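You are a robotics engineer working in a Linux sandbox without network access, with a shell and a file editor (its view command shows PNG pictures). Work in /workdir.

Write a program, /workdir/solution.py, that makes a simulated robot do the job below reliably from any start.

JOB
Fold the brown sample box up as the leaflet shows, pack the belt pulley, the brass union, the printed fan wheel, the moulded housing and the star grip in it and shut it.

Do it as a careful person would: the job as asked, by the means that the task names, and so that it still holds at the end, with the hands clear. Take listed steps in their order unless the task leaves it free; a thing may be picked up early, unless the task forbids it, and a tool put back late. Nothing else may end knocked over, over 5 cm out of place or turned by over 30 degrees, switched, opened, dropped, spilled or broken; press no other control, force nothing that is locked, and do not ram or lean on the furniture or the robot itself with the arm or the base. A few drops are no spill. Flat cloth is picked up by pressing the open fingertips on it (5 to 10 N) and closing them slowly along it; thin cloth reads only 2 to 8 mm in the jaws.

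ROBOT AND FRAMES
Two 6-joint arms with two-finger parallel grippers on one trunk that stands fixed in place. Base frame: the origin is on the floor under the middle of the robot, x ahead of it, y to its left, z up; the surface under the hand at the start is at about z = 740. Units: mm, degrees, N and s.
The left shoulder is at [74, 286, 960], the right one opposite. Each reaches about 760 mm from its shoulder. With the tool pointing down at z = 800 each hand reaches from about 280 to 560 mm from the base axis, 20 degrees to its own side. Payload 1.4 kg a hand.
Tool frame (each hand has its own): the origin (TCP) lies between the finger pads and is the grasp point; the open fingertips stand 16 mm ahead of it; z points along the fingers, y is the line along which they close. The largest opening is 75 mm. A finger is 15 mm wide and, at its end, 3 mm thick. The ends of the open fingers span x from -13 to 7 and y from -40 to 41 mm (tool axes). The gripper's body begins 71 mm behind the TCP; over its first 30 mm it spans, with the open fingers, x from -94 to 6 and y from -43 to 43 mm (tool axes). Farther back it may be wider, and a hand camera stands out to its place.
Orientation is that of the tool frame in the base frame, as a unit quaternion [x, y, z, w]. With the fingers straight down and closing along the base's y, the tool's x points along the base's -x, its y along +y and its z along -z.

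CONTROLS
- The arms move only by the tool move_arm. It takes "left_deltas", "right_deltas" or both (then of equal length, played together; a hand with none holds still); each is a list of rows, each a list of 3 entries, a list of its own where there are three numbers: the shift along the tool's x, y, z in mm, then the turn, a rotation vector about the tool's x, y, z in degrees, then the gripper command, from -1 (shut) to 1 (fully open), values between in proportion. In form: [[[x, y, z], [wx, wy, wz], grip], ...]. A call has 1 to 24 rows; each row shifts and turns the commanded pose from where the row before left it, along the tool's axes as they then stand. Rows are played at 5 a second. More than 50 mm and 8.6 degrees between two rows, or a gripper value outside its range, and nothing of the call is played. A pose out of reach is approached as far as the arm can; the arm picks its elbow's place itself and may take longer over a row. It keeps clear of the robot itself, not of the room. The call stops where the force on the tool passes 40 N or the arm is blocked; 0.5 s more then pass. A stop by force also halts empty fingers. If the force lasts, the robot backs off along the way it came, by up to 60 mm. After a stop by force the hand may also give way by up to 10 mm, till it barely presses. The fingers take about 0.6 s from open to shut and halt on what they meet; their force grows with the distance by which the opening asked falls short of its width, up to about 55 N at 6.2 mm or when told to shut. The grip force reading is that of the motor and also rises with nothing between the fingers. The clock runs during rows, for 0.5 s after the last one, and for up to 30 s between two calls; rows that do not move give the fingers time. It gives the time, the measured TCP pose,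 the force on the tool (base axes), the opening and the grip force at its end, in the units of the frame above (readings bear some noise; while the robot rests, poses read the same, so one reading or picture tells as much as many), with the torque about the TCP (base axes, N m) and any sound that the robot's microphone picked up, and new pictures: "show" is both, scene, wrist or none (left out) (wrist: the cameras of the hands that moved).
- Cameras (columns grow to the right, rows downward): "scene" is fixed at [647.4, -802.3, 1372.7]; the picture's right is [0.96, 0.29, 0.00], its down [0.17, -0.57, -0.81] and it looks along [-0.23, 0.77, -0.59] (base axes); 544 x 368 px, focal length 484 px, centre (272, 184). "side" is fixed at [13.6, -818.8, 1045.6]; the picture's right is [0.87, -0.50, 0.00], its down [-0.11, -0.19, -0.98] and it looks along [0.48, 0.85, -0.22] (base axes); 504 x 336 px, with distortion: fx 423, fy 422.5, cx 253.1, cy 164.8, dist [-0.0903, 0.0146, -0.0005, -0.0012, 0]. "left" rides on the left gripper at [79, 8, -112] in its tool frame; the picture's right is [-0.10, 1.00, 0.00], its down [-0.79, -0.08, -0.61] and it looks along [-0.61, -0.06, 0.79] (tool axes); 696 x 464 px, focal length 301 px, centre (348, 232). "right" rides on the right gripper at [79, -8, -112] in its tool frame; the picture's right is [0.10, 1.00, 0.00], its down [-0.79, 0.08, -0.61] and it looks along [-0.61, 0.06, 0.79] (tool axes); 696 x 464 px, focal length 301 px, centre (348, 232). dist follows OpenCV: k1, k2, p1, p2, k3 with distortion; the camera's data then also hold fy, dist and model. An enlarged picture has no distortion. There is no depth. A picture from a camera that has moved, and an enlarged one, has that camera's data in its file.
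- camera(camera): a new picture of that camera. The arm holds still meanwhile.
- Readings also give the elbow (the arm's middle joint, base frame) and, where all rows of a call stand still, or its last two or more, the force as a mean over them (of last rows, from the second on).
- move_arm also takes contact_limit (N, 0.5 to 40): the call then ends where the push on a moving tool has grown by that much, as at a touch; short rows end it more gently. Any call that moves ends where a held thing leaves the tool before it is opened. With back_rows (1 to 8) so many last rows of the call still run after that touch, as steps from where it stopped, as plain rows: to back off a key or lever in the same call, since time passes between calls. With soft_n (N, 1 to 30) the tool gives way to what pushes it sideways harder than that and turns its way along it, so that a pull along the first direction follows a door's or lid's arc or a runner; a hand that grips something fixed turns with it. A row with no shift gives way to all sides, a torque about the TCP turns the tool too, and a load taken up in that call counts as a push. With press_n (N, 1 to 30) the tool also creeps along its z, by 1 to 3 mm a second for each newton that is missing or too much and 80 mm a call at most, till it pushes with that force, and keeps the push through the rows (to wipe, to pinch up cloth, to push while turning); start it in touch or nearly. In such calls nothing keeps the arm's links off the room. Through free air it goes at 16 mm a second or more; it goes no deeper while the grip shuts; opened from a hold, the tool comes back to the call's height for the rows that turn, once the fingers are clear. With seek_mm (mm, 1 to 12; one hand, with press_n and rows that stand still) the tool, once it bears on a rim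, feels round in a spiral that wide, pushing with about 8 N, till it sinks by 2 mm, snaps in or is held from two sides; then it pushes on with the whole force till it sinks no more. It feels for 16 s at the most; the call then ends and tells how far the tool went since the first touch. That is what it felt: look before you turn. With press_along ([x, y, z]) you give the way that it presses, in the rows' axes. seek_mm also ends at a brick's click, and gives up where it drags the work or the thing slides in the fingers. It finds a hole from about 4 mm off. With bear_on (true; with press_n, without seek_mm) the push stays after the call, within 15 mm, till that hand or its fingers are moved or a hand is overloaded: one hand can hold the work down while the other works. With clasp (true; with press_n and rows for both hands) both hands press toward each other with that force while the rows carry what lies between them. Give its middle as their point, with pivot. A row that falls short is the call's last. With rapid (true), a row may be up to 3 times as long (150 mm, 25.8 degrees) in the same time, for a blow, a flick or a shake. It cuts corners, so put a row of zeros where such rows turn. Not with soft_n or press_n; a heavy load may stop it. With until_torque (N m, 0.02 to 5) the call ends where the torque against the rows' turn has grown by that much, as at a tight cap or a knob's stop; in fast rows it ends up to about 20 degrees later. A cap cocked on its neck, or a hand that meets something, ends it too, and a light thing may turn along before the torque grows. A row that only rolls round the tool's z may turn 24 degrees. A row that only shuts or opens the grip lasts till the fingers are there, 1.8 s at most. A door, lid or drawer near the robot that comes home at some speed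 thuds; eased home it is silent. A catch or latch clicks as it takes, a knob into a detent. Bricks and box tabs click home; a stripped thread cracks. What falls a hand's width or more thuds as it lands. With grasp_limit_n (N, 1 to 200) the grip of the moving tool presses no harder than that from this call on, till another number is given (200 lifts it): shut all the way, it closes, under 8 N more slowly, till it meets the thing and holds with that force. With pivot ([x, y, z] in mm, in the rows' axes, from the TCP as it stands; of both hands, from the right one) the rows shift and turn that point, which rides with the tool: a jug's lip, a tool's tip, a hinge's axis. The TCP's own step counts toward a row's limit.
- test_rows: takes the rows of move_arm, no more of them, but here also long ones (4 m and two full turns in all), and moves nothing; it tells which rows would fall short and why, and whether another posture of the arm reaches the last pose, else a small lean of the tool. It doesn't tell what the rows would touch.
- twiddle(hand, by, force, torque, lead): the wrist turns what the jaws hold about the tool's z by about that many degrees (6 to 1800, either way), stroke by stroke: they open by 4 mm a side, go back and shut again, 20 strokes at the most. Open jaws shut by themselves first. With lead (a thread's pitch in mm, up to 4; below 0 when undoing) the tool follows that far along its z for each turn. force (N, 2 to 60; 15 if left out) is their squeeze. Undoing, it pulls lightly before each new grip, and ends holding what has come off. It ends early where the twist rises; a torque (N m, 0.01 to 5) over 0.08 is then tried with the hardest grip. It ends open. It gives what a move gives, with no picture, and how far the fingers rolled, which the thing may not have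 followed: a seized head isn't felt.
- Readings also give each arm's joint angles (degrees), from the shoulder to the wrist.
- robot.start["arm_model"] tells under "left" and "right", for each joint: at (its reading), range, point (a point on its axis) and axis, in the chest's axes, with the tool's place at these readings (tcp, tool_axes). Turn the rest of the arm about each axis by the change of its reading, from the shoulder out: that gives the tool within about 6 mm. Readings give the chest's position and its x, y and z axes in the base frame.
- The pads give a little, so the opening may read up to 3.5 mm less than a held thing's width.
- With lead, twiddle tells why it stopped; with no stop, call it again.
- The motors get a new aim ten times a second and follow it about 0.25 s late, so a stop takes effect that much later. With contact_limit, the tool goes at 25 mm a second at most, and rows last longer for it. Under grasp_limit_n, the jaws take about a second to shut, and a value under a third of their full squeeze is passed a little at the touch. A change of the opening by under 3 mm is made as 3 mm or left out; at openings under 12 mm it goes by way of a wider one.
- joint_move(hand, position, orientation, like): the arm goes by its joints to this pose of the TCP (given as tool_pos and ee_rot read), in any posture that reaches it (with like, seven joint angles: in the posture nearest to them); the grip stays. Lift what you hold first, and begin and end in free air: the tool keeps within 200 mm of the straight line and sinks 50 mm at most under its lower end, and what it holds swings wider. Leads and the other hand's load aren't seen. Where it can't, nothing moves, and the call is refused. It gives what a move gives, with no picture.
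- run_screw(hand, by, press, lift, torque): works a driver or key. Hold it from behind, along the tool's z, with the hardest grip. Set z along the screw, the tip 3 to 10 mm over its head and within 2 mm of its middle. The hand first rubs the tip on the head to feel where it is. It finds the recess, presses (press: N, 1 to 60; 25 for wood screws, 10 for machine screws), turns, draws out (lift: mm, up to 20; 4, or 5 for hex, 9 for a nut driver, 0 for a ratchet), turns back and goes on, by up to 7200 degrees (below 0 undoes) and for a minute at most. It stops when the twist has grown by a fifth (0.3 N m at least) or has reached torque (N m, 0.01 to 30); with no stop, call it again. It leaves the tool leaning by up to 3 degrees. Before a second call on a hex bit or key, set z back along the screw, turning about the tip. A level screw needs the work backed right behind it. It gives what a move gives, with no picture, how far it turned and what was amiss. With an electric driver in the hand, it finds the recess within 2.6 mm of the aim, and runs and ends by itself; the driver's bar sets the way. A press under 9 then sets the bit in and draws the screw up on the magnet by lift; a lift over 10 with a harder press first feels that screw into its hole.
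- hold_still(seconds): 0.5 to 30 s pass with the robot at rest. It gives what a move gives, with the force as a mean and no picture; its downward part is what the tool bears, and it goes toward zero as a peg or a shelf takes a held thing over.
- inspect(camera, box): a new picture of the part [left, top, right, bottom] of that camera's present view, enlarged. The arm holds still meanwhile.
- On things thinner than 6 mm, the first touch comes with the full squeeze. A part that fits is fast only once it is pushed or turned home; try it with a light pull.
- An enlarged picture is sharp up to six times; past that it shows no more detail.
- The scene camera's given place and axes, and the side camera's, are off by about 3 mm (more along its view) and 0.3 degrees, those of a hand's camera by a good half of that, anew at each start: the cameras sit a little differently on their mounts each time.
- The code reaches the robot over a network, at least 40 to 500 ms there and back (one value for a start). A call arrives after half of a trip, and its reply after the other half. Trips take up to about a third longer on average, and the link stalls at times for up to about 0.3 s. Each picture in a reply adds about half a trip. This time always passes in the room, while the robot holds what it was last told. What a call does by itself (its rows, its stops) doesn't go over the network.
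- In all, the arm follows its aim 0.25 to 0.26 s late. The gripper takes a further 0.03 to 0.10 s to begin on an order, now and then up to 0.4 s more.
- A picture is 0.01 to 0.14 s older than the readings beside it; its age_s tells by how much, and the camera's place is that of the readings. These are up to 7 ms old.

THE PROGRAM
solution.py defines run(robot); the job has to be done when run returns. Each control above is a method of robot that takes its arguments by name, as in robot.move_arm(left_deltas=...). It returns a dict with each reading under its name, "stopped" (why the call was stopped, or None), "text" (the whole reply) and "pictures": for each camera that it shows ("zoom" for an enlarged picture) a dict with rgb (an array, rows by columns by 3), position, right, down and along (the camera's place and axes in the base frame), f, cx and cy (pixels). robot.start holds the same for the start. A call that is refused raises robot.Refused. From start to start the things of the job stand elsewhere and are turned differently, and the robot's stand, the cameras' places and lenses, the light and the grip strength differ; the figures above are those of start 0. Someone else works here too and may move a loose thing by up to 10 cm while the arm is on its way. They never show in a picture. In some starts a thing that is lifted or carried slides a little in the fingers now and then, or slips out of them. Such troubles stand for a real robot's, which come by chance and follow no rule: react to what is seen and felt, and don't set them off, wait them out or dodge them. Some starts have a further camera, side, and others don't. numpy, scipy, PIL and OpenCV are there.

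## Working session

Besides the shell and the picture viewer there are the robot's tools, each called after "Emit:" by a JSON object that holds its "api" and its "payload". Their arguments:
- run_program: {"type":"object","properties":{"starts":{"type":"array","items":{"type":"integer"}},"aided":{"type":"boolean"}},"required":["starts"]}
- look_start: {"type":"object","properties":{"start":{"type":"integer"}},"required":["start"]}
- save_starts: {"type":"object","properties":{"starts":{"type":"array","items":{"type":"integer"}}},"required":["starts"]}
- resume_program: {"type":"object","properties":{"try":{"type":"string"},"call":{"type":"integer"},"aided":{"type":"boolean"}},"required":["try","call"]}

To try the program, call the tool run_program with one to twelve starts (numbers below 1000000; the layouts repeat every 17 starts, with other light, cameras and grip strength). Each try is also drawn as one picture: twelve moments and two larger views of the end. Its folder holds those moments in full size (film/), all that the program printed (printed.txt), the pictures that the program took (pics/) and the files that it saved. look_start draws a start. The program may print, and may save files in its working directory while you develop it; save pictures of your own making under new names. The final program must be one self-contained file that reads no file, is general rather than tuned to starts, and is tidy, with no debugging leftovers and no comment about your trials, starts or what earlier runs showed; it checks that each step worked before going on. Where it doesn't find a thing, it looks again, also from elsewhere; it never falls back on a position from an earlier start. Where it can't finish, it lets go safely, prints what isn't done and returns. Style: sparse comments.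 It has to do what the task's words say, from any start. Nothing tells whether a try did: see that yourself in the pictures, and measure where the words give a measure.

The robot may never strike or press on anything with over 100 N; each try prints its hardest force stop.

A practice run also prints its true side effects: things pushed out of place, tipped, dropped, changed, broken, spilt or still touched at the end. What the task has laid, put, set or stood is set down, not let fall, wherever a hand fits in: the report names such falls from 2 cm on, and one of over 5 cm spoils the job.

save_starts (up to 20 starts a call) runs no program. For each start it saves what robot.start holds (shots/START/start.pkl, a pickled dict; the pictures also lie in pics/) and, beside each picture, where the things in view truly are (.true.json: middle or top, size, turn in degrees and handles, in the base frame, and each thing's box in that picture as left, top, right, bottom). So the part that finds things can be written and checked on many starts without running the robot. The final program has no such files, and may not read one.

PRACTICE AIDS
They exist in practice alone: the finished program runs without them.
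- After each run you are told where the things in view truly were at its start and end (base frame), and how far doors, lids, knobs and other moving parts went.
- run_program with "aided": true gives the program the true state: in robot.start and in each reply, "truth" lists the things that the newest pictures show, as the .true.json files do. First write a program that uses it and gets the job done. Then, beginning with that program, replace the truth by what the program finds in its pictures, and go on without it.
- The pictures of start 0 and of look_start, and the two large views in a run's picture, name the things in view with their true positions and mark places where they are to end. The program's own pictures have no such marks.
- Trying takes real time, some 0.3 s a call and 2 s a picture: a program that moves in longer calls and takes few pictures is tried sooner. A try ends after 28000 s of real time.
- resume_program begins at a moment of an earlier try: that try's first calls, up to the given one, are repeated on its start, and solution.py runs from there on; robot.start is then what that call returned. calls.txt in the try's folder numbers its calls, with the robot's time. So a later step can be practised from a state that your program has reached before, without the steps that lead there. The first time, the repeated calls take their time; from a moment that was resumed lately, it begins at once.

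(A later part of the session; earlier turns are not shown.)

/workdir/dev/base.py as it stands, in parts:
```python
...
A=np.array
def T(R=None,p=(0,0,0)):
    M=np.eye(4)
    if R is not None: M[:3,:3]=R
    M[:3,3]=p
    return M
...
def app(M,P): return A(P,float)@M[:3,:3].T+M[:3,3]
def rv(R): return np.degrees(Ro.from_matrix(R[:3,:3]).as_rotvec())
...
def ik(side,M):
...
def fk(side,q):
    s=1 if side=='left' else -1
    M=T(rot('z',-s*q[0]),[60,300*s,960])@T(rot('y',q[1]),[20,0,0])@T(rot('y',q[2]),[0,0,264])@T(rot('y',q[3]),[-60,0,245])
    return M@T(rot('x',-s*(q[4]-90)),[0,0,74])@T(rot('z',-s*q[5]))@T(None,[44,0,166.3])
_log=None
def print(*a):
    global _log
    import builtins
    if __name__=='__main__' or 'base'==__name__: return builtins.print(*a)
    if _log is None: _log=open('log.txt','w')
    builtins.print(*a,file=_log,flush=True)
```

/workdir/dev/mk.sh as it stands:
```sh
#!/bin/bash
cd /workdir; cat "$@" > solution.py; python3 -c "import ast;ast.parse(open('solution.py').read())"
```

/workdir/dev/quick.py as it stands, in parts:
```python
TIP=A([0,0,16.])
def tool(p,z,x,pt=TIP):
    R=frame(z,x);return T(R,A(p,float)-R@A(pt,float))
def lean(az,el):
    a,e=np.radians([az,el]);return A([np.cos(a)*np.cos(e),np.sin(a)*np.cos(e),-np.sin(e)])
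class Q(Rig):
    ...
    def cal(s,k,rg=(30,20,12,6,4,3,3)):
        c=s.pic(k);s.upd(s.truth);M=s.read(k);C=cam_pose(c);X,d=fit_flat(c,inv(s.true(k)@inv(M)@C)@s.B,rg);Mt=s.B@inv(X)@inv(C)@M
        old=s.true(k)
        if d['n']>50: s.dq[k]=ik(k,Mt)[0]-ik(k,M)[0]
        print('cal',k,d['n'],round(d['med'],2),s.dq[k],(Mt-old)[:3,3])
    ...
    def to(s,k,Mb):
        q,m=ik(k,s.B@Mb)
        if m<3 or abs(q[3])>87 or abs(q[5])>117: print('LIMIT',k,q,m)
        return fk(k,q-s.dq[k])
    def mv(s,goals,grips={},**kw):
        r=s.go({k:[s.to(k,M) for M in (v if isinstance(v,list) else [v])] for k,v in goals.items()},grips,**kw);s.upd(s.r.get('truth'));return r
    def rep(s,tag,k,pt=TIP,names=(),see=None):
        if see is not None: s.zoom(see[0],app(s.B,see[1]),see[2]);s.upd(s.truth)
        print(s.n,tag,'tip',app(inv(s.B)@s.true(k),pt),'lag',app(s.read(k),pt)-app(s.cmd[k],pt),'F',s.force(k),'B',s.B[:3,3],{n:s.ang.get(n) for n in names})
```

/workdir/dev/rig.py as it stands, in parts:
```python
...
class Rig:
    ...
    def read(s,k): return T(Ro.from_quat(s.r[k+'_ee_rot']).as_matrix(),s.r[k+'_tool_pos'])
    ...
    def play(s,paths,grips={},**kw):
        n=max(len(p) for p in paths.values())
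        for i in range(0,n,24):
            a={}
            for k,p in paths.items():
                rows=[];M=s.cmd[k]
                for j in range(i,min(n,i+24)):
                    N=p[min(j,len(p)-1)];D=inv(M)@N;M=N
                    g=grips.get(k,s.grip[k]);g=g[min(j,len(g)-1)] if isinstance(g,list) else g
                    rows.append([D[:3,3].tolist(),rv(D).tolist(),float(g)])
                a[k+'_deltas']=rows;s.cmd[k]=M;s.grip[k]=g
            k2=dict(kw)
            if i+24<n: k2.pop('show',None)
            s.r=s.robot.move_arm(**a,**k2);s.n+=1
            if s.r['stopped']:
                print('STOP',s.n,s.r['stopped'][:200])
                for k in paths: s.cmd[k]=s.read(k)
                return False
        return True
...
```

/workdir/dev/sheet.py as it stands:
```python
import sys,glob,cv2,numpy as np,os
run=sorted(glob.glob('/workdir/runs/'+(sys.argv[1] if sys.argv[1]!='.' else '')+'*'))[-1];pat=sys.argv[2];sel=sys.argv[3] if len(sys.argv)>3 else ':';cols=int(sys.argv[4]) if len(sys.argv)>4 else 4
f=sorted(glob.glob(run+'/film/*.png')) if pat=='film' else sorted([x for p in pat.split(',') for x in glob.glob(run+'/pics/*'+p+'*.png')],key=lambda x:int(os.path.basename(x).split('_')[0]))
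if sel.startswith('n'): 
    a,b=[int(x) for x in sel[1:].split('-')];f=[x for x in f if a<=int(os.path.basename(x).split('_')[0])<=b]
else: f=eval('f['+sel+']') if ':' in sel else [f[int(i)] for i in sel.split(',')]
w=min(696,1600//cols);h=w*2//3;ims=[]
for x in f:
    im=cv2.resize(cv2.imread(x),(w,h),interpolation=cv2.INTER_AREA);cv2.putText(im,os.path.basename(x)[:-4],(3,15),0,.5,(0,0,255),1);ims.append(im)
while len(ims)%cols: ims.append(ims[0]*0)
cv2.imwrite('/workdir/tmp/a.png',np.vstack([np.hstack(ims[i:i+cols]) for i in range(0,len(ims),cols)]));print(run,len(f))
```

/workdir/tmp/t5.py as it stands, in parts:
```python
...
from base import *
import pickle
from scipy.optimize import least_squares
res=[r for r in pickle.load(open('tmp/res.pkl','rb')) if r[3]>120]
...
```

View /workdir/tmp/a.png

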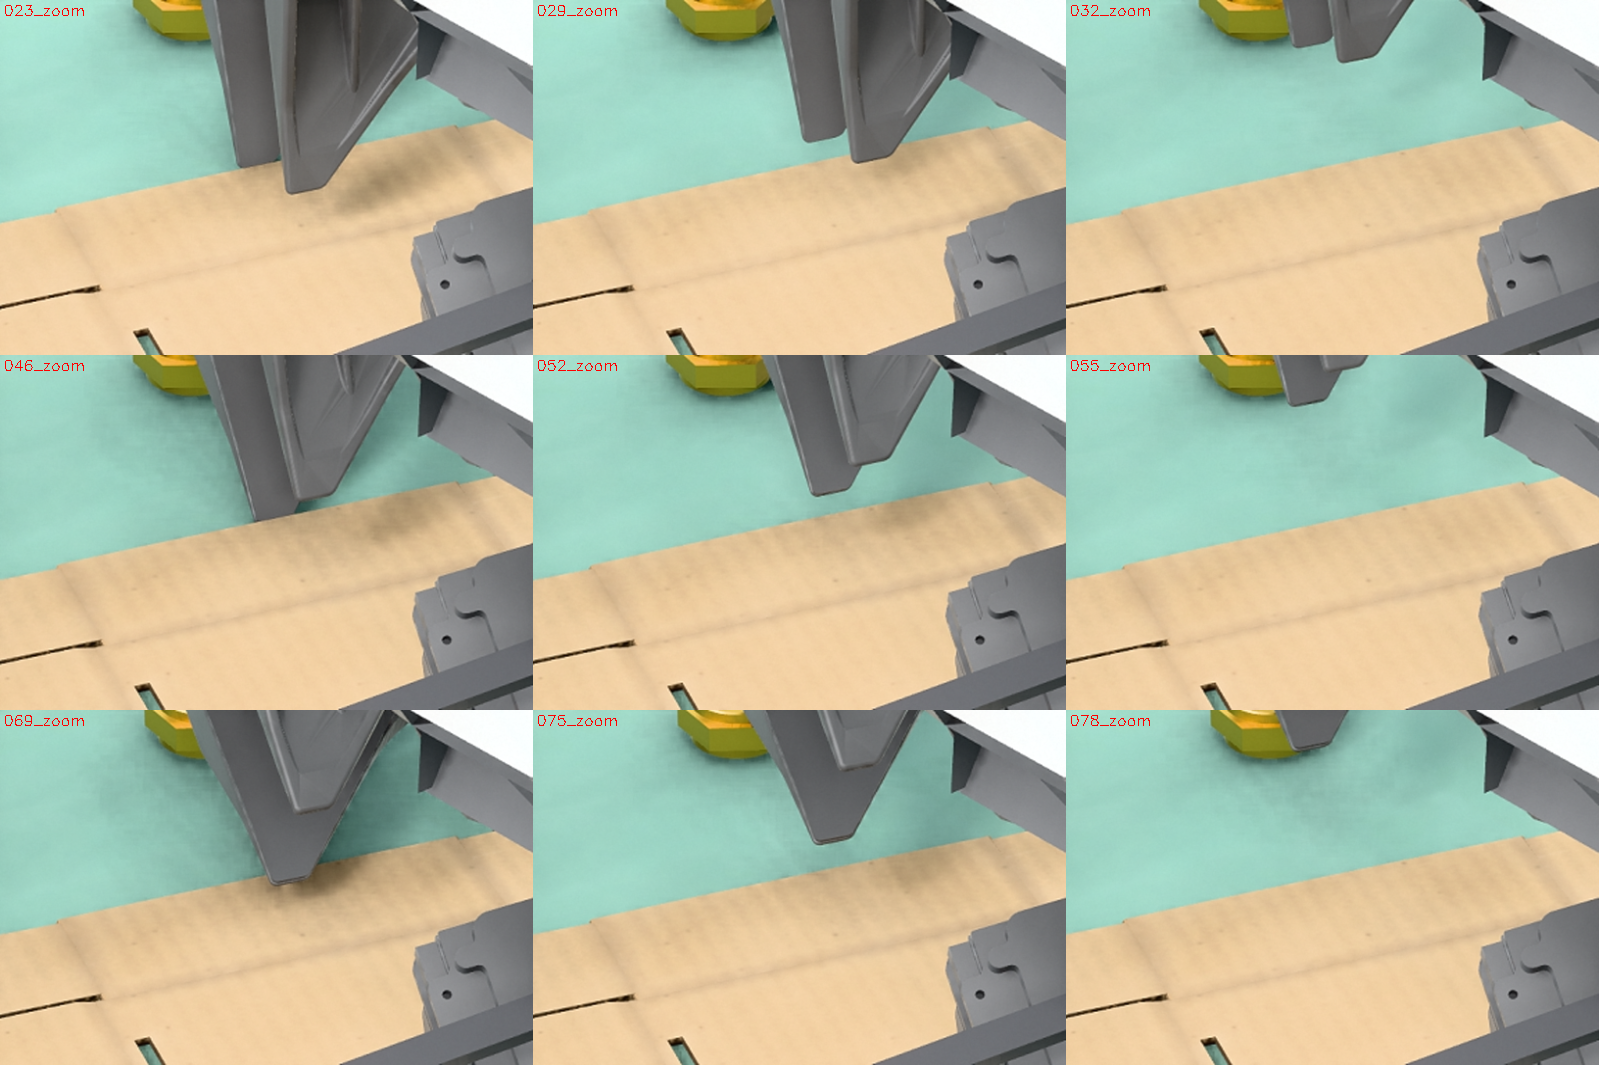

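```bash
cd /workdir; python3 - <<'E'
s=open('dev/rig.py').read()
s=s.replace("s.r=s.robot.move_arm(**a,**k2);s.n+=1","s.r=s.robot.move_arm(**a,**k2);s.n+=1;s.rec.append(({k:v for k,v in s.r.items() if k not in('pictures','text')},dict(s.cmd)));pickle.dump(s.rec,open('rec.pkl','wb'))")
s=s.replace("s.n=0","s.n=0;s.rec=[]").replace("SIDES=(","import pickle\nSIDES=(")
open('dev/rig.py','w').write(s)
E
cat > dev/e2.py <<'E'
def run(robot):
    g=Q(robot);g.cal('left');g.cal('right')
    H=lambda z,d=0:tool([-20-d*.35,-40-d*.35,z],lean(70,55),[-1,0,0])
    w=40;pt=[0,w/2,16];N=['left side']
    for el in (90,80,100):
        L=lambda v,z:tool([0,v,z],lean(-90,el),[-1,0,0],pt)
        if el==90:
            g.mv({'left':L(160,120),'right':H(120)},{'left':w/37.5-1,'right':-1})
            g.mv({'left':L(150,40),'right':H(40)},rest=1);g.cal('left');g.cal('right')
            g.mv({'right':[H(3),H(-35,35)]},rest=2,step=8);g.rep('hold','right')
        w=0;pt=[0,-2,16]
        if el==90: w=75;pt=[0,37.5,16]
        if el==80: w=75;pt=[0,37.5,16]
        L=lambda v,z:tool([0,v,z],lean(-90,el),[-1,0,0],pt)
        if el==100: L=lambda v,z:tool([0,v,z],lean(-90,78),[-1,0,0],pt)
        if el==90: L=lambda v,z:tool([0,v,z],lean(-90,86),[-1,0,0],pt)
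        g.mv({'left':L(150,30)},{'left':w/37.5-1},rest=1,step=10);g.cal('left')
        see=('scene',[0,120,10],110)
        g.mv({'left':L(146,-4)},rest=2,step=5);g.rep(f'down {el}','left',pt)
        for v in (130,115,100):
            g.mv({'left':L(v,-4)},rest=2,step=3);g.rep(f'in {v}','left',pt,names=N)
        for th in (4,8,12,16,20,24,28,34,40):
            g.mv({'left':L(100,th)},rest=2,step=2);g.rep(f'up {th}','left',pt,names=N)
            if th in (16,): g.rep(f'arc {th}','left',pt,names=N,see=see)
        g.mv({'left':L(160,40)},rest=2,step=5);g.rep('off','left',pt,names=N)
        if g.ang['left side']>8: break
E
dev/mk.sh dev/base.py dev/rig.py dev/quick.py dev/e2.py
```

```text
(no output)
```

Emit:
{"api": "run_program", "payload": {"starts": [4], "aided": true}}

```text
start 4: the program ran to its end; ended at 119 s after 58 calls; force stops 0; side effects: return box is still touched; picture: runs/007_start4/film.png
truly, at the start (base frame, mm): brown sample box middle [415.0, -12.0, 741.0], turned -87.0 degrees; belt pulley middle [312.0, 252.0, 748.0], turned -93.0 degrees; brown sample box inside top [417.0, -12.0, 743.0], turned -87.0 degrees; brass union middle [420.0, 229.0, 749.0], turned -16.0 degrees; printed fan wheel middle [243.0, -194.0, 749.0], turned -96.0 degrees; moulded housing middle [393.0, -239.0, 748.0], turned 61.0 degrees; star grip middle [308.0, -313.0, 749.0], turned -71.0 degrees; brown sample box left front ear middle [314.0, 96.0, 741.0], turned to -0.0 degrees (shut 90.0, open 0.0); brown sample box left side middle [408.0, 102.0, 741.0], turned to 0.0 degrees (shut 90.0, open 0.0); brown sample box front wall middle [324.0, -18.0, 741.0], turned to -0.0 degrees (shut 90.0, open 0.0); brown sample box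 wall top middle [298.0, -20.0, 741.0], turned to -0.0 degrees (shut 90.0, open 0.0); brown sample box inner wall middle [272.0, -21.0, 741.0], turned to 0.0 degrees (shut 90.0, open 0.0); brown sample box right front ear middle [328.0, -132.0, 741.0], turned to -0.0 degrees (shut 90.0, open 0.0); brown sample box left back ear middle [499.0, 107.0, 741.0], turned to 0.0 degrees (shut 90.0, open 0.0); brown sample box back wall middle [507.0, -7.0, 741.0], turned to -0.0 degrees (shut 90.0, open 0.0); brown sample box right side middle [422.0, -126.0, 741.0], turned to 0.0 degrees (shut 90.0, open 0.0)
truly, at the end (base frame, mm): brown sample box middle [417.0, -7.0, 741.0], turned -87.0 degrees; belt pulley middle [312.0, 252.0, 748.0], turned -93.0 degrees; brown sample box inside top [419.0, -7.0, 743.0], turned -87.0 degrees; brass union middle [420.0, 229.0, 749.0], turned -16.0 degrees; printed fan wheel middle [243.0, -194.0, 749.0], turned -96.0 degrees; moulded housing middle [393.0, -239.0, 748.0], turned 61.0 degrees; star grip middle [308.0, -313.0, 749.0], turned -71.0 degrees; brown sample box right side middle [424.0, -121.0, 742.0], turned to 0.1 degrees (shut 90.0, open 0.0); brown sample box left side middle [410.0, 107.0, 741.0], turned to 0.0 degrees (shut 90.0, open 0.0); brown sample box front wall middle [326.0, -13.0, 741.0], turned to 0.0 degrees (shut 90.0, open 0.0); brown sample box right front ear middle [330.0, -127.0, 742.0], turned to 0.0 degrees (shut 90.0, open 0.0); brown sample box wall top middle [300.0, -14.0, 742.0], turned to -0.0 degrees (shut 90.0, open 0.0); brown sample box left back ear middle [501.0, 112.0, 742.0], turned to 0.1 degrees (shut 90.0, open 0.0); brown sample box left front ear middle [316.0, 101.0, 742.0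], turned to 0.1 degrees (shut 90.0, open 0.0); brown sample box back wall middle [509.0, -1.0, 741.0], turned to 0.0 degrees (shut 90.0, open 0.0); brown sample box right back ear middle [515.0, -115.0, 742.0], turned to 0.0 degrees (shut 90.0, open 0.0)
truly, parts that move: brown sample box left front ear turns from 90 (shut) to 0 (open) degrees: -0 at the start, -0 to 0.1 on the way, 0.1 at the end; brown sample box left side turns from 90 (shut) to 0 (open) degrees: 0 at the start, -0.1 to 9 on the way, 0 at the end; brown sample box front wall turns from 90 (shut) to 0 (open) degrees: -0 at the start, -0 to -0 on the way, 0 at the end; brown sample box wall top turns from 90 (shut) to 0 (open) degrees: -0 at the start, -0 to -0 on the way, -0 at the end; brown sample box inner wall turns from 90 (shut) to 0 (open) degrees: 0 at the start, 0 to 0 on the way, 0 at the end; brown sample box right front ear turns from 90 (shut) to 0 (open) degrees: -0 at the start, -0 to -0 on the way, 0 at the end; brown sample box left back ear turns from 90 (shut) to 0 (open) degrees: 0 at the start, 0 to 0.1 on the way, 0.1 at the end; brown sample box back wall turns from 90 (shut) to 0 (open) degrees: -0 at the start, -0 to -0 on the way, 0 at the end
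```

```bash
cd /workdir; dev/lg; cat > tmp/k.py <<'E'
import sys;sys.path.insert(0,'dev')
from base import *
import pickle,glob
np.set_printoptions(precision=2)
def jac(k,q):
    M=fk(k,q);J=[]
    for j in range(6):
        d=np.zeros(6);d[j]=.01;N=fk(k,q+d);J.append([*((N-M)[:3,3]/1000/np.radians(.01)),*(rv(N[:3,:3]@M[:3,:3].T)/.01)])
    return A(J).T
for k in('left','right'):
    D=[];Tq=[]
    for r,cmd in pickle.load(open(sorted(glob.glob('runs/*/rec.pkl'))[-1],'rb')):
        M=T(Ro.from_quat(r[k+'_ee_rot']).as_matrix(),r[k+'_tool_pos']);q=ik(k,M)[0];D.append(np.radians(q-ik(k,cmd[k])[0]))
        Tq.append(jac(k,q).T@np.r_[r.get(k+'_mean force',r[k+'_ft_force']),r[k+'_ft_torque']])
    D=A(D);Tq=A(Tq)
    for j in range(6):
        p=np.polyfit(D[:,j],Tq[:,j],1);print(k,j,p,np.std(np.polyval(p,D[:,j])-Tq[:,j]).round(2),np.degrees([D[:,j].min(),D[:,j].max()]),A([Tq[:,j].min(),Tq[:,j].max()]))
E
python3 tmp/k.py
```

```text
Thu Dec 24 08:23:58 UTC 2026
== runs/007_start4
cal left 284 0.14 [-0.1 -2.3  2.6 -2.  -2.3 -4. ] [-5.5 -0.4  2.3]
cal right 280 0.13 [ 1.4 -1.   1.8 -1.6  1.7  2.6] [-2.   3.3 -3.6]
cal left 137 0.15 [-1.  -2.3  3.5 -3.1 -2.7 -4.9] [ 0.9  5.6 -3.6]
cal right 162 0.23 [ 1.  -0.4  1.2 -1.9  2.2  2.2] [ 5.4 -2.1 -2.6]
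7 hold tip [-20.  -42.1   1.7] lag [14.6 13.9 37. ] F [-1.4 -3.9 14.6] B [417.  -8. 740.] {}
cal left 116 0.13 [-0.9 -2.9  4.6 -3.8 -2.4 -3.9] [-2.1  0.  -0.6]
10 down 90 tip [ -0.1 148.9   3.2] lag [-0.3  2.9  7.5] F [-5.4  2.5  3.3] B [417.  -8. 740.] {}
11 in 130 tip [ -2.3 140.5   3.2] lag [-0.5 10.6  7.7] F [1.6 1.4 2. ] B [417.  -8. 740.] {'left side': 0.0}
12 in 115 tip [ -1.3 136.5   5.2] lag [-2.1 21.5 10. ] F [-3.8  6.7  4.1] B [417.  -8. 740.] {'left side': 2.0}
13 in 100 tip [ -0.9 135.3   8.7] lag [-2.2 35.2 14. ] F [-4.8 10.8  5.4] B [417.  -8. 740.] {'left side': 5.6}
14 up 4 tip [ -0.7 135.2   9.2] lag [-2.1 35.2  6.3] F [-2.6  8.9  0.8] B [417.  -8. 740.] {'left side': 5.8}
15 up 8 tip [ -0.8 135.4   9.4] lag [-2.2 35.4  2.4] F [-2.5  8.8  0.4] B [417.  -8. 740.] {'left side': 6.0}
16 up 12 tip [ -0.6 135.2  10.4] lag [-2.  35.3 -0.6] F [-2.2  8.4 -1.3] B [417.  -8. 740.] {'left side': 7.1}
17 up 16 tip [ -4.2 108.8  12.7] lag [-4.7  8.7 -2.9] F [ 0.3 -0.2 -1.4] B [417.  -8. 740.] {'left side': 0.3}
18 arc 16 tip [ -4.2 108.8  12.7] lag [-4.7  8.7 -2.9] F [ 0.3 -0.2 -1.4] B [417.  -8. 740.] {'left side': 0.3}
19 up 20 tip [ -0.7 103.9  16.6] lag [-0.9  3.9 -3.3] F [ 5.5 -3.  -1.8] B [417.  -8. 740.] {'left side': 0.3}
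20 up 24 tip [  0.3 103.4  19.2] lag [ 0.1  3.4 -4.7] F [ 2.2 -0.9 -1.7] B [417.  -8. 740.] {'left side': 0.3}
21 up 28 tip [ -0.  103.   23.7] lag [-0.2  3.  -4.2] F [ 0.4  0.3 -1.3] B [417.  -8. 740.] {'left side': 0.3}
22 up 34 tip [ -0.3 103.8  29.8] lag [-0.5  3.8 -4.1] F [-0.9  0.7 -1.3] B [417.  -8. 740.] {'left side': 0.3}
23 up 40 tip [  0.4 103.2  36.1] lag [ 0.3  3.3 -3.8] F [-1.7  1.2 -1.1] B [417.  -8. 740.] {'left side': 0.3}
24 off tip [ -1.3 162.1  38.9] lag [-1.5  2.1 -1. ] F [ 4.3 -2.4 -0.7] B [417.  -8. 740.] {'left side': 0.3}
cal left 97 0.12 [-0.9 -1.9  2.8 -2.4 -2.7 -5. ] [ 1.9 -0.7  0.3]
27 down 80 tip [  1.4 147.3   2.7] lag [1.3 1.4 6.9] F [-1.9  1.5  3.9] B [417.  -8. 740.] {}
28 in 130 tip [  0.9 145.8   2.7] lag [ 0.2 16.   7.2] F [-3.3  5.5  4. ] B [417.  -8. 740.] {'left side': 0.3}
29 in 115 tip [ -0.7 136.5   3.3] lag [-1.6 21.6  8. ] F [-2.9  5.2  3.6] B [417.  -8. 740.] {'left side': 0.3}
30 in 100 tip [ -0.6 135.6   3.4] lag [-2.1 35.7  8.4] F [-2.8  7.7  4.3] B [417.  -8. 740.] {'left side': 0.1}
31 up 4 tip [ -0.5 135.7   3.8] lag [-2.1 35.9  0.7] F [ 1.6  5.  -0. ] B [417.  -8. 740.] {'left side': 0.2}
32 up 8 tip [ -0.5 135.6   4. ] lag [-2.1 35.8 -3.2] F [ 1.1  6.1 -0.6] B [417.  -8. 740.] {'left side': 0.3}
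33 up 12 tip [ -0.7 135.8   4.8] lag [-2.3 35.9 -6.4] F [ 0.1  6.3 -2.4] B [417.  -8. 740.] {'left side': 1.0}
34 up 16 tip [ -0.5 135.6   6.8] lag [-2.  35.7 -8.5] F [ 3.8  4.5 -2.9] B [417.  -8. 740.] {'left side': 3.7}
35 arc 16 tip [ -0.5 135.6   6.8] lag [-2.  35.7 -8.5] F [ 3.8  4.5 -2.9] B [417.  -8. 740.] {'left side': 3.7}
36 up 20 tip [ -0.5 135.4   8.6] lag [ -2.1  35.6 -10.6] F [ 0.8  6.  -2.7] B [417.  -8. 740.] {'left side': 6.0}
37 up 24 tip [ -0.3 135.3  10.7] lag [ -1.9  35.5 -12.6] F [ 2.4  5.3 -4.4] B [417.  -8. 740.] {'left side': 9.0}
38 up 28 tip [ -4.1 108.7  23.7] lag [-4.5  8.6 -4. ] F [-0.3  0.2 -1.1] B [417.  -8. 740.] {'left side': -0.0}
39 up 34 tip [ -0.1 104.2  29.2] lag [-0.4  5.3 -4.7] F [-1.7  0.7 -1. ] B [417.  -7. 740.] {'left side': 0.0}
40 up 40 tip [  1.  103.3  34.3] lag [ 0.7  3.4 -5.6] F [ 0.8 -0.4 -1.1] B [417.  -7. 740.] {'left side': 0.0}
41 off tip [ -0.2 161.9  36.8] lag [-0.4  1.9 -3.2] F [ 4.2 -2.5 -0.8] B [417.  -7. 740.] {'left side': 0.0}
cal left 98 0.12 [-1.1 -2.1  3.5 -3.3 -2.9 -5.2] [ 0.5  0.9 -1. ]
44 down 100 tip [  1.2 147.3   1.3] lag [1.1 1.3 5.5] F [-2.6  2.   4.8] B [417.  -7. 740.] {}
45 in 130 tip [ -0.9 137.3   1.4] lag [-1.4  7.4  5.9] F [-5.3  3.1  3.2] B [417.  -7. 740.] {'left side': 0.0}
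46 in 115 tip [ -0.9 136.5   1.6] lag [-2.  21.7  6.5] F [-4.2  7.1  5.2] B [417.  -7. 740.] {'left side': -0.0}
47 in 100 tip [ -0.9 135.5   1.9] lag [-2.6 35.9  7.2] F [2.2 7.4 6.2] B [417.  -7. 740.] {'left side': -0.1}
48 up 4 tip [ -0.8 135.6   2.1] lag [-2.5 36.  -0.8] F [-1.5  8.7  2.9] B [417.  -7. 740.] {'left side': -0.0}
49 up 8 tip [ -0.8 135.7   2.3] lag [-2.5 36.1 -4.7] F [1.3 7.1 0.7] B [417.  -7. 740.] {'left side': -0.0}
50 up 12 tip [ -0.8 135.6   2.5] lag [-2.5 36.  -8.6] F [-0.3  7.5 -0.9] B [417.  -7. 740.] {'left side': 0.1}
51 up 16 tip [ -0.7 135.7   3.5] lag [ -2.4  36.1 -11.6] F [-0.3  7.  -1.5] B [417.  -7. 740.] {'left side': 1.4}
52 arc 16 tip [ -0.7 135.7   3.5] lag [ -2.4  36.1 -11.6] F [-0.3  7.  -1.5] B [417.  -7. 740.] {'left side': 1.4}
53 up 20 tip [ -0.8 135.6   5. ] lag [ -2.5  36.  -14.2] F [ 0.6  6.  -2.4] B [417.  -7. 740.] {'left side': 3.3}
54 up 24 tip [ -0.7 135.4   7.9] lag [ -2.4  35.8 -15.3] F [ 3.3  5.2 -3.3] B [417.  -7. 740.] {'left side': 6.8}
55 up 28 tip [ -5.1 108.9  19.3] lag [-5.6  8.8 -8.4] F [ 0.7  0.2 -2. ] B [417.  -7. 740.] {'left side': -0.0}
56 up 34 tip [  1.  105.5  27.1] lag [ 0.6  5.7 -6.8] F [ 1.3 -0.5 -1.4] B [417.  -7. 740.] {'left side': -0.0}
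57 up 40 tip [  3.4 104.1  34.1] lag [ 3.   4.4 -5.8] F [-0.6  0.6 -1.5] B [417.  -7. 740.] {'left side': 0.0}
58 off tip [  0.3 162.7  35.9] lag [ 0.1  2.7 -4.1] F [ 1.4 -0.7 -1. ] B [417.  -7. 740.] {'left side': 0.0}
left 0 [71.32  0.07] 0.16 [-2.24  0.22] [-2.91  0.44]
left 1 [36.35  0.12] 0.57 [-1.38  1.75] [-2.12  1.72]
left 2 [59.28  0.33] 0.96 [-0.66  1.09] [-1.72  3.05]
left 3 [18.94 -0.13] 0.72 [-0.4   5.18] [-1.5   2.34]
left 4 [12.43 -0.05] 0.08 [-0.18  5.4 ] [-0.24  1.12]
left 5 [9.74 0.01] 0.08 [-2.44  0.45] [-0.47  0.15]
right 0 [56.53 -0.23] 0.11 [-0.83  0.12] [-1.18 -0.12]
right 1 [62.7  -0.28] 0.15 [-3.96 -0.33] [-4.88 -0.6 ]
right 2 [68.81 -0.97] 0.18 [-0.55  0.08] [-1.83 -0.2 ]
right 3 [ 4.13 -0.09] 0.05 [-0.91  0.22] [-0.27  0.03]
right 4 [ 9.55 -0.15] 0.05 [-5.5   0.29] [-1.18 -0.07]
right 5 [12.85  0.01] 0.03 [0.01 1.27] [-0.02  0.35]
```

```bash
cd /workdir
python3 - <<'E'
s=open('dev/base.py').read()
s=s.replace("_log=None","""KQ=A([80,80,80,10,10,10.])
def jac(k,q,pt):
    p=app(fk(k,q),pt);return A([(app(fk(k,q+d*.01),pt)-p)/np.radians(.01)/1000 for d in np.eye(6)]).T
_log=None""")
open('dev/base.py','w').write(s)
s=open('dev/quick.py').read()
s=s.replace("""        q,m=ik(k,s.B@Mb)
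""","""        F=None
        if isinstance(Mb,tuple): Mb,F,pt=Mb
        q,m=ik(k,s.B@Mb)
        if F is not None: q=q+np.degrees(jac(k,q,pt).T@(s.B[:3,:3]@F)/KQ)
""")
open('dev/quick.py','w').write(s)
E
cat > dev/e2.py <<'E'
def run(robot):
    g=Q(robot);g.cal('left');g.cal('right')
    H=lambda z,f=0:(tool([-20,-40,z],lean(70,60),[-1,0,0]),A([0,0,-f]),TIP)
    N=['left side']
    for el,w,n in ((80,75,16),(85,0,16),(80,75,24)):
        pt=[0,w/2 if w else -2,16]
        def L(v,z,fv=0,fz=0,th=0): return (tool([0,v,z],lean(-90,el),[-1,0,0],pt),A([0,fv,fz]),pt)
        if g.grip['right']>0:
            g.mv({'left':L(160,120),'right':H(120)},{'left':w/37.5-1,'right':-1})
            g.mv({'left':L(150,40),'right':H(40)},rest=1);g.cal('left');g.cal('right')
            g.mv({'right':[H(4),H(2,25)]},rest=2,step=8);g.rep('hold','right')
        g.mv({'left':L(150,30)},{'left':w/37.5-1},rest=1,step=10);g.cal('left')
        see=('scene',[0,120,10],110)
        g.mv({'left':[L(146,2),L(146,2,0,-3),L(137,2,-3,-3),L(137,2,-n,-3)]},rest=2,step=5);g.rep(f'in {el}','left',pt,names=N)
        for th in (0,5,10,15,20,25,30,35,40):
            c,s=np.cos(np.radians(th)),np.sin(np.radians(th));p=2
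            g.mv({'left':L(91.3+45.5*c,2+45.5*s,-n*c-p*s,-n*s+p*c)},rest=1,step=2);g.rep(f'up {th}','left',pt,names=N)
            if th>12 and g.ang['left side']<3: break
        g.mv({'left':[L(91.3+45.5*c,2+45.5*s),L(160,40)]},rest=2,step=5);g.rep('off','left',pt,names=N,see=see)
        if g.ang['left side']>8: break
E
dev/mk.sh dev/base.py dev/rig.py dev/quick.py dev/e2.py
```

```text
(no output)
```

Emit:
{"api": "run_program", "payload": {"starts": [4], "aided": true}}

```text
start 4: the program ran to its end; ended at 111 s after 49 calls; force stops 0; side effects: return box is still touched; picture: runs/008_start4/film.png
truly, at the start (base frame, mm): brown sample box middle [415.0, -12.0, 741.0], turned -87.0 degrees; belt pulley middle [312.0, 252.0, 748.0], turned -93.0 degrees; brown sample box inside top [417.0, -12.0, 743.0], turned -87.0 degrees; brass union middle [420.0, 229.0, 749.0], turned -16.0 degrees; printed fan wheel middle [243.0, -194.0, 749.0], turned -96.0 degrees; moulded housing middle [393.0, -239.0, 748.0], turned 61.0 degrees; star grip middle [308.0, -313.0, 749.0], turned -71.0 degrees; brown sample box left front ear middle [314.0, 96.0, 741.0], turned to -0.0 degrees (shut 90.0, open 0.0); brown sample box left side middle [408.0, 102.0, 741.0], turned to 0.0 degrees (shut 90.0, open 0.0); brown sample box front wall middle [324.0, -18.0, 741.0], turned to -0.0 degrees (shut 90.0, open 0.0); brown sample box wall top middle [298.0, -20.0, 741.0], turned to -0.0 degrees (shut 90.0, open 0.0); brown sample box inner wall middle [272.0, -21.0, 741.0], turned to 0.0 degrees (shut 90.0, open 0.0); brown sample box right front ear middle [328.0, -132.0, 741.0], turned to -0.0 degrees (shut 90.0, open 0.0); brown sample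 box left back ear middle [499.0, 107.0, 741.0], turned to 0.0 degrees (shut 90.0, open 0.0); brown sample box back wall middle [507.0, -7.0, 741.0], turned to -0.0 degrees (shut 90.0, open 0.0); brown sample box right side middle [422.0, -126.0, 741.0], turned to 0.0 degrees (shut 90.0, open 0.0)
truly, at the end (base frame, mm): brown sample box middle [421.0, -48.0, 741.0], turned -97.0 degrees; belt pulley middle [312.0, 252.0, 748.0], turned -93.0 degrees; brown sample box inside top [423.0, -48.0, 743.0], turned -97.0 degrees; brass union middle [420.0, 229.0, 749.0], turned -16.0 degrees; printed fan wheel middle [243.0, -194.0, 749.0], turned -96.0 degrees; moulded housing middle [393.0, -239.0, 748.0], turned 61.0 degrees; star grip middle [308.0, -313.0, 749.0], turned -71.0 degrees; brown sample box left side middle [436.0, 65.0, 742.0], turned to 1.0 degrees (shut 90.0, open 0.0); brown sample box right side middle [406.0, -161.0, 742.0], turned to 0.4 degrees (shut 90.0, open 0.0); brown sample box front wall middle [330.0, -36.0, 742.0], turned to 0.6 degrees (shut 90.0, open 0.0); brown sample box right front ear middle [313.0, -149.0, 742.0], turned to 0.0 degrees (shut 90.0, open 0.0); brown sample box left front ear middle [343.0, 77.0, 742.0], turned to 0.0 degrees (shut 90.0, open 0.0); brown sample box wall top middle [305.0, -33.0, 742.0], turned to -0.0 degrees (shut 90.0, open 0.0); brown sample box left back ear middle [527.0, 53.0, 742.0], turned to 0.1 degrees (shut 90.0, open 0.0); brown sample box back wall middle [512.0, -60.0, 741.0], turned to 0.1 degrees (shut 90.0, open 0.0); brown sample box right back ear middle [497.0, -173.0, 742.0], turned to 0.2 degrees (shut 90.0, open 0.0)
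truly, parts that move: brown sample box left front ear turns from 90 (shut) to 0 (open) degrees: -0 at the start, -0 to -0 on the way, 0 at the end; brown sample box left side turns from 90 (shut) to 0 (open) degrees: 0 at the start, 0 to 7.7 on the way, 1 at the end; brown sample box front wall turns from 90 (shut) to 0 (open) degrees: -0 at the start, -0 to 0.6 on the way, 0.6 at the end; brown sample box wall top turns from 90 (shut) to 0 (open) degrees: -0 at the start, -0 to -0 on the way, -0 at the end; brown sample box inner wall turns from 90 (shut) to 0 (open) degrees: 0 at the start, 0 to 0 on the way, 0 at the end; brown sample box right front ear turns from 90 (shut) to 0 (open) degrees: -0 at the start, -0 to -0 on the way, 0 at the end; brown sample box left back ear turns from 90 (shut) to 0 (open) degrees: 0 at the start, 0 to 0.1 on the way, 0.1 at the end; brown sample box back wall turns from 90 (shut) to 0 (open) degrees: -0 at the start, -0 to 0.1 on the way, 0.1 at the end
```

```bash
cd /workdir; dev/lg
```

```text
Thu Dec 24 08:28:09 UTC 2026
== runs/008_start4
cal left 284 0.14 [-0.1 -2.3  2.6 -2.  -2.3 -4. ] [-5.5 -0.4  2.3]
cal right 280 0.13 [ 1.4 -1.   1.9 -1.6  1.6  2.6] [-2.   3.3 -3.7]
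cal left 122 0.14 [-1.1 -2.3  3.4 -2.9 -2.6 -5. ] [ 1.3  6.7 -3.3]
cal right 166 0.14 [ 1.  -0.1  0.8 -1.6  1.9  1.8] [ 5.5 -1.8 -2.7]
7 hold tip [-26.1 -47.1  -3. ] lag [60.  59.3 64.4] F [-0.9  0.1 24.2] B [415. -13. 740.] {}
cal left 101 0.1 [-1.  -2.1  3.1 -2.5 -2.6 -5. ] [-0.1 -0.6  0.3]
11 in 80 tip [  1.6 133.3   4.6] lag [-16.2  91.8 -13.3] F [-0.8 14.8  3.2] B [415. -14. 740.] {'left side': 0.0}
12 up 0 tip [  2.4 133.    6.3] lag [-14.   90.2 -24.9] F [ 1.4 13.2  0. ] B [417. -20. 740.] {'left side': 1.7}
13 up 5 tip [  2.7 132.3   8.1] lag [-10.9  92.9 -23.3] F [-3.2 16.6 -0.2] B [418. -23. 740.] {'left side': 4.0}
14 up 10 tip [  0.7 133.    8.2] lag [-10.2  95.1 -22.6] F [-2.5 16.7 -0.3] B [418. -24. 740.] {'left side': 4.1}
15 up 15 tip [  1.3 132.3   8.4] lag [ -8.3  94.5 -21.3] F [ 0.8 14.8 -0.7] B [418. -24. 740.] {'left side': 4.1}
16 up 20 tip [  1.6 132.1   9.2] lag [ -7.   93.  -19.8] F [-0.6 15.7 -1.6] B [418. -24. 740.] {'left side': 5.1}
17 up 25 tip [  1.6 133.1   9.4] lag [ -6.1  91.4 -18.8] F [-0.5 14.5 -1.3] B [418. -25. 740.] {'left side': 5.1}
18 up 30 tip [  1.6 133.    9.3] lag [ -5.   90.5 -17.8] F [ 0.4 15.5 -0.4] B [418. -25. 740.] {'left side': 5.1}
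19 up 35 tip [  1.6 133.    9.2] lag [ -4.   88.1 -16.5] F [ 1.4 14.5  1.6] B [418. -25. 740.] {'left side': 5.0}
20 up 40 tip [  1.8 133.3   8.9] lag [ -2.8  85.7 -15.2] F [ 0.  15.   0.7] B [418. -25. 740.] {'left side': 4.7}
23 off tip [ -1.7 158.7  37.4] lag [-1.8 -1.2 -2.6] F [ 2.2 -1.3 -0.8] B [418. -25. 740.] {'left side': 0.1}
cal left 98 0.15 [-0.9 -2.5  4.3 -3.9 -3.  -4.7] [-1.8 -1.7 -2.3]
27 in 85 tip [ -1.7 131.5   2.8] lag [-11.1  86.  -16.6] F [-4.2 16.2  3. ] B [418. -25. 740.] {'left side': 0.0}
28 up 0 tip [ -1.1 130.7   4.7] lag [-13.4  90.2 -28.9] F [ 0.4 15.7 -0.5] B [418. -25. 740.] {'left side': 2.2}
29 up 5 tip [ -1.  131.6   4.8] lag [-12.3  89.5 -29. ] F [ 2.3 14.2  0. ] B [418. -26. 740.] {'left side': 2.4}
30 up 10 tip [ -0.9 131.4   6.6] lag [-11.2  89.6 -27.1] F [-1.5 15.5 -0.1] B [418. -26. 740.] {'left side': 4.8}
31 up 15 tip [ -0.8 131.4   6.6] lag [-10.1  88.3 -26.6] F [-0.7 15.3 -0.9] B [418. -26. 740.] {'left side': 4.8}
32 up 20 tip [ -0.8 131.3   7.4] lag [ -9.1  86.6 -25. ] F [-0.1 14.3 -0.8] B [418. -26. 740.] {'left side': 5.7}
33 up 25 tip [ -0.6 131.    8. ] lag [ -8.   84.5 -23.2] F [ 0.2 14.3 -0.4] B [418. -26. 740.] {'left side': 6.8}
34 up 30 tip [ -0.5 131.    8.3] lag [ -6.8  82.2 -21.5] F [ 1.5 13.4 -1.4] B [418. -26. 740.] {'left side': 7.2}
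35 up 35 tip [ -0.4 131.2   8.6] lag [ -5.7  79.9 -19.7] F [ 0.1 13.  -0.5] B [418. -26. 740.] {'left side': 7.4}
36 up 40 tip [ -0.5 132.2   8.6] lag [ -4.7  77.  -17.8] F [-7.6 17.8  1.1] B [418. -27. 740.] {'left side': 7.7}
38 off tip [ -2.2 158.5  37.3] lag [-2.2 -1.5 -2.7] F [ 4.3 -2.3 -1.2] B [418. -27. 740.] {'left side': 0.0}
cal left 103 0.12 [-0.9 -2.9  4.7 -3.8 -2.4 -4. ] [-1.2  1.5  1.1]
42 in 80 tip [ -1.7 130.1   5.2] lag [  0.  126.  -31.7] F [-1.1 21.9  3.5] B [420. -39. 740.] {'left side': 0.2}
43 up 0 tip [ -1.2 130.3   5.9] lag [ 11.2 132.9 -42. ] F [ 1.1 20.5  0.8] B [421. -47. 740.] {'left side': 0.3}
44 up 5 tip [ -0.7 130.    5.9] lag [ 17.6 139.5 -36.6] F [ 0.8 20.   0.5] B [421. -47. 740.] {'left side': 0.3}
45 up 10 tip [  0.3 130.1   5.9] lag [ 19.6 137.1 -33.6] F [ 2.  19.6  0.4] B [421. -48. 740.] {'left side': 0.2}
46 up 15 tip [  0.5 129.9   5.8] lag [ 20.7 135.9 -30.3] F [ 1.  21.1  2. ] B [421. -48. 740.] {'left side': 0.2}
49 off tip [-11.4 176.   32.2] lag [-7.8 16.8 -7.7] F [ 5.1 -2.7 -1.1] B [421. -48. 740.] {'left side': 1.0}
```

```bash
cd /workdir; cat > dev/e2.py <<'E'
def run(robot):
    g=Q(robot);g.cal('left');g.cal('right')
    H=lambda z,f=0:(tool([-20,0,z],lean(70,60),[-1,0,0]),A([0,0,-f]),TIP)
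    N=['left side','left front ear'];pt=[0,-2,16]
    def L(v,z,fv=0,fz=0): return (tool([0,v,z],lean(-90,85),[-1,0,0],pt),A([0,fv,fz]),pt)
    g.mv({'left':L(160,120),'right':H(120)},{'left':-1,'right':-1})
    g.mv({'left':L(150,30),'right':H(40)},rest=1);g.cal('left');g.cal('right')
    g.mv({'right':[H(4),H(2,26)]},rest=2,step=12);g.rep('hold','right')
    g.mv({'left':[L(146,2),L(146,2,0,-3),L(137,2,-3,-3),L(137,2,-12,-2)]},rest=2,step=8);g.rep(f'in','left',pt,names=N)
    for h in range(5,70,5):
        th=np.radians(g.ang['left side'])
        g.mv({'left':L(91.3+45.5*np.cos(th),h,-12,1)},rest=1,step=2.5);g.rep(f'up {h}','left',pt,names=N)
        if h>15 and (g.ang['left side']<np.degrees(th)-2 or th>.9): break
    g.mv({'left':[L(91.3+45.5*np.cos(th),45.5*np.sin(th)),L(150,45.5*np.sin(th)),L(160,60)]},rest=2,step=8);g.rep('off','left',pt,names=N)
    if g.ang['left side']>8: return
    pt=[0,2,16]
    def L(u,z,fv=0,fz=0): return (tool([u,110,z],lean(0,85),[0,1,0],pt),A([fv,0,fz]),pt)
    g.mv({'left':L(-135,30)},rest=1);g.cal('left')
    g.mv({'left':[L(-134,2),L(-134,2,0,-3),L(-125,2,3,-3),L(-125,2,7,-2)]},rest=2,step=8);g.rep(f'in','left',pt,names=N)
    for h in range(5,70,5):
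        th=np.radians(g.ang['left front ear'])
        g.mv({'left':L(-66-58.5*np.cos(th),h,7,1)},rest=1,step=2.5);g.rep(f'up {h}','left',pt,names=N)
        if h>15 and (g.ang['left front ear']<np.degrees(th)-2 or th>.9): break
    g.mv({'left':[L(-66-58.5*np.cos(th),58*np.sin(th)),L(-140,58*np.sin(th))]},rest=2,step=8);g.rep('off','left',pt,names=N)
E
dev/mk.sh dev/base.py dev/rig.py dev/quick.py dev/e2.py
```

```text
(no output)
```

Emit:
{"api": "run_program", "payload": {"starts": [4], "aided": true}}

```text
start 4: the program ran to its end; ended at 70 s after 31 calls; force stops 1, the hardest at 40 N; side effects: return box is still touched; return box left front ear is still touched; picture: runs/009_start4/film.png
truly, at the start (base frame, mm): brown sample box middle [415.0, -12.0, 741.0], turned -87.0 degrees; belt pulley middle [312.0, 252.0, 748.0], turned -93.0 degrees; brown sample box inside top [417.0, -12.0, 743.0], turned -87.0 degrees; brass union middle [420.0, 229.0, 749.0], turned -16.0 degrees; printed fan wheel middle [243.0, -194.0, 749.0], turned -96.0 degrees; moulded housing middle [393.0, -239.0, 748.0], turned 61.0 degrees; star grip middle [308.0, -313.0, 749.0], turned -71.0 degrees; brown sample box left front ear middle [314.0, 96.0, 741.0], turned to -0.0 degrees (shut 90.0, open 0.0); brown sample box left side middle [408.0, 102.0, 741.0], turned to 0.0 degrees (shut 90.0, open 0.0); brown sample box front wall middle [324.0, -18.0, 741.0], turned to -0.0 degrees (shut 90.0, open 0.0); brown sample box wall top middle [298.0, -20.0, 741.0], turned to -0.0 degrees (shut 90.0, open 0.0); brown sample box inner wall middle [272.0, -21.0, 741.0], turned to 0.0 degrees (shut 90.0, open 0.0); brown sample box right front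 ear middle [328.0, -132.0, 741.0], turned to -0.0 degrees (shut 90.0, open 0.0); brown sample box left back ear middle [499.0, 107.0, 741.0], turned to 0.0 degrees (shut 90.0, open 0.0); brown sample box back wall middle [507.0, -7.0, 741.0], turned to -0.0 degrees (shut 90.0, open 0.0); brown sample box right side middle [422.0, -126.0, 741.0], turned to 0.0 degrees (shut 90.0, open 0.0)
truly, at the end (base frame, mm): brown sample box middle [418.0, -15.0, 741.0], turned -90.0 degrees; belt pulley middle [312.0, 252.0, 748.0], turned -93.0 degrees; brown sample box inside top [419.0, -15.0, 743.0], turned -90.0 degrees; brass union middle [420.0, 229.0, 749.0], turned -16.0 degrees; printed fan wheel middle [243.0, -194.0, 749.0], turned -96.0 degrees; moulded housing middle [393.0, -239.0, 748.0], turned 61.0 degrees; star grip middle [308.0, -313.0, 749.0], turned -71.0 degrees; brown sample box left front ear middle [324.0, 100.0, 742.0], turned to -0.0 degrees (shut 90.0, open 0.0); brown sample box front wall middle [326.0, -14.0, 742.0], turned to 0.0 degrees (shut 90.0, open 0.0); brown sample box wall top middle [300.0, -14.0, 742.0], turned to -0.0 degrees (shut 90.0, open 0.0); brown sample box right side middle [417.0, -129.0, 742.0], turned to 0.0 degrees (shut 90.0, open 0.0); brown sample box inner wall middle [275.0, -14.0, 742.0], turned to -0.0 degrees (shut 90.0, open 0.0); brown sample box back wall middle [509.0, -15.0, 741.0], turned to 0.0 degrees (shut 90.0, open 0.0); brown sample box right front ear middle [323.0, -128.0, 742.0], turned to 0.0 degrees (shut 90.0, open 0.0); brown sample box left side middle [418.0, 99.0, 742.0], turned to 0.1 degrees (shut 90.0, open 0.0); brown sample box right back ear middle [508.0, -129.0, 742.0], turned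 to 0.0 degrees (shut 90.0, open 0.0)
truly, parts that move: brown sample box left front ear turns from 90 (shut) to 0 (open) degrees: -0 at the start, -0 to 1.3 on the way, -0 at the end; brown sample box left side turns from 90 (shut) to 0 (open) degrees: 0 at the start, 0 to 14.2 on the way, 0.1 at the end; brown sample box front wall turns from 90 (shut) to 0 (open) degrees: -0 at the start, -0 to 0.1 on the way, 0 at the end; brown sample box wall top turns from 90 (shut) to 0 (open) degrees: -0 at the start, -0 to -0 on the way, -0 at the end; brown sample box inner wall turns from 90 (shut) to 0 (open) degrees: 0 at the start, 0 to 0 on the way, -0 at the end; brown sample box right front ear turns from 90 (shut) to 0 (open) degrees: -0 at the start, -0 to -0 on the way, 0 at the end; brown sample box left back ear turns from 90 (shut) to 0 (open) degrees: 0 at the start, 0 to 0.1 on the way, 0.1 at the end; brown sample box back wall turns from 90 (shut) to 0 (open) degrees: -0 at the start, -0 to -0 on the way, 0 at the end
```

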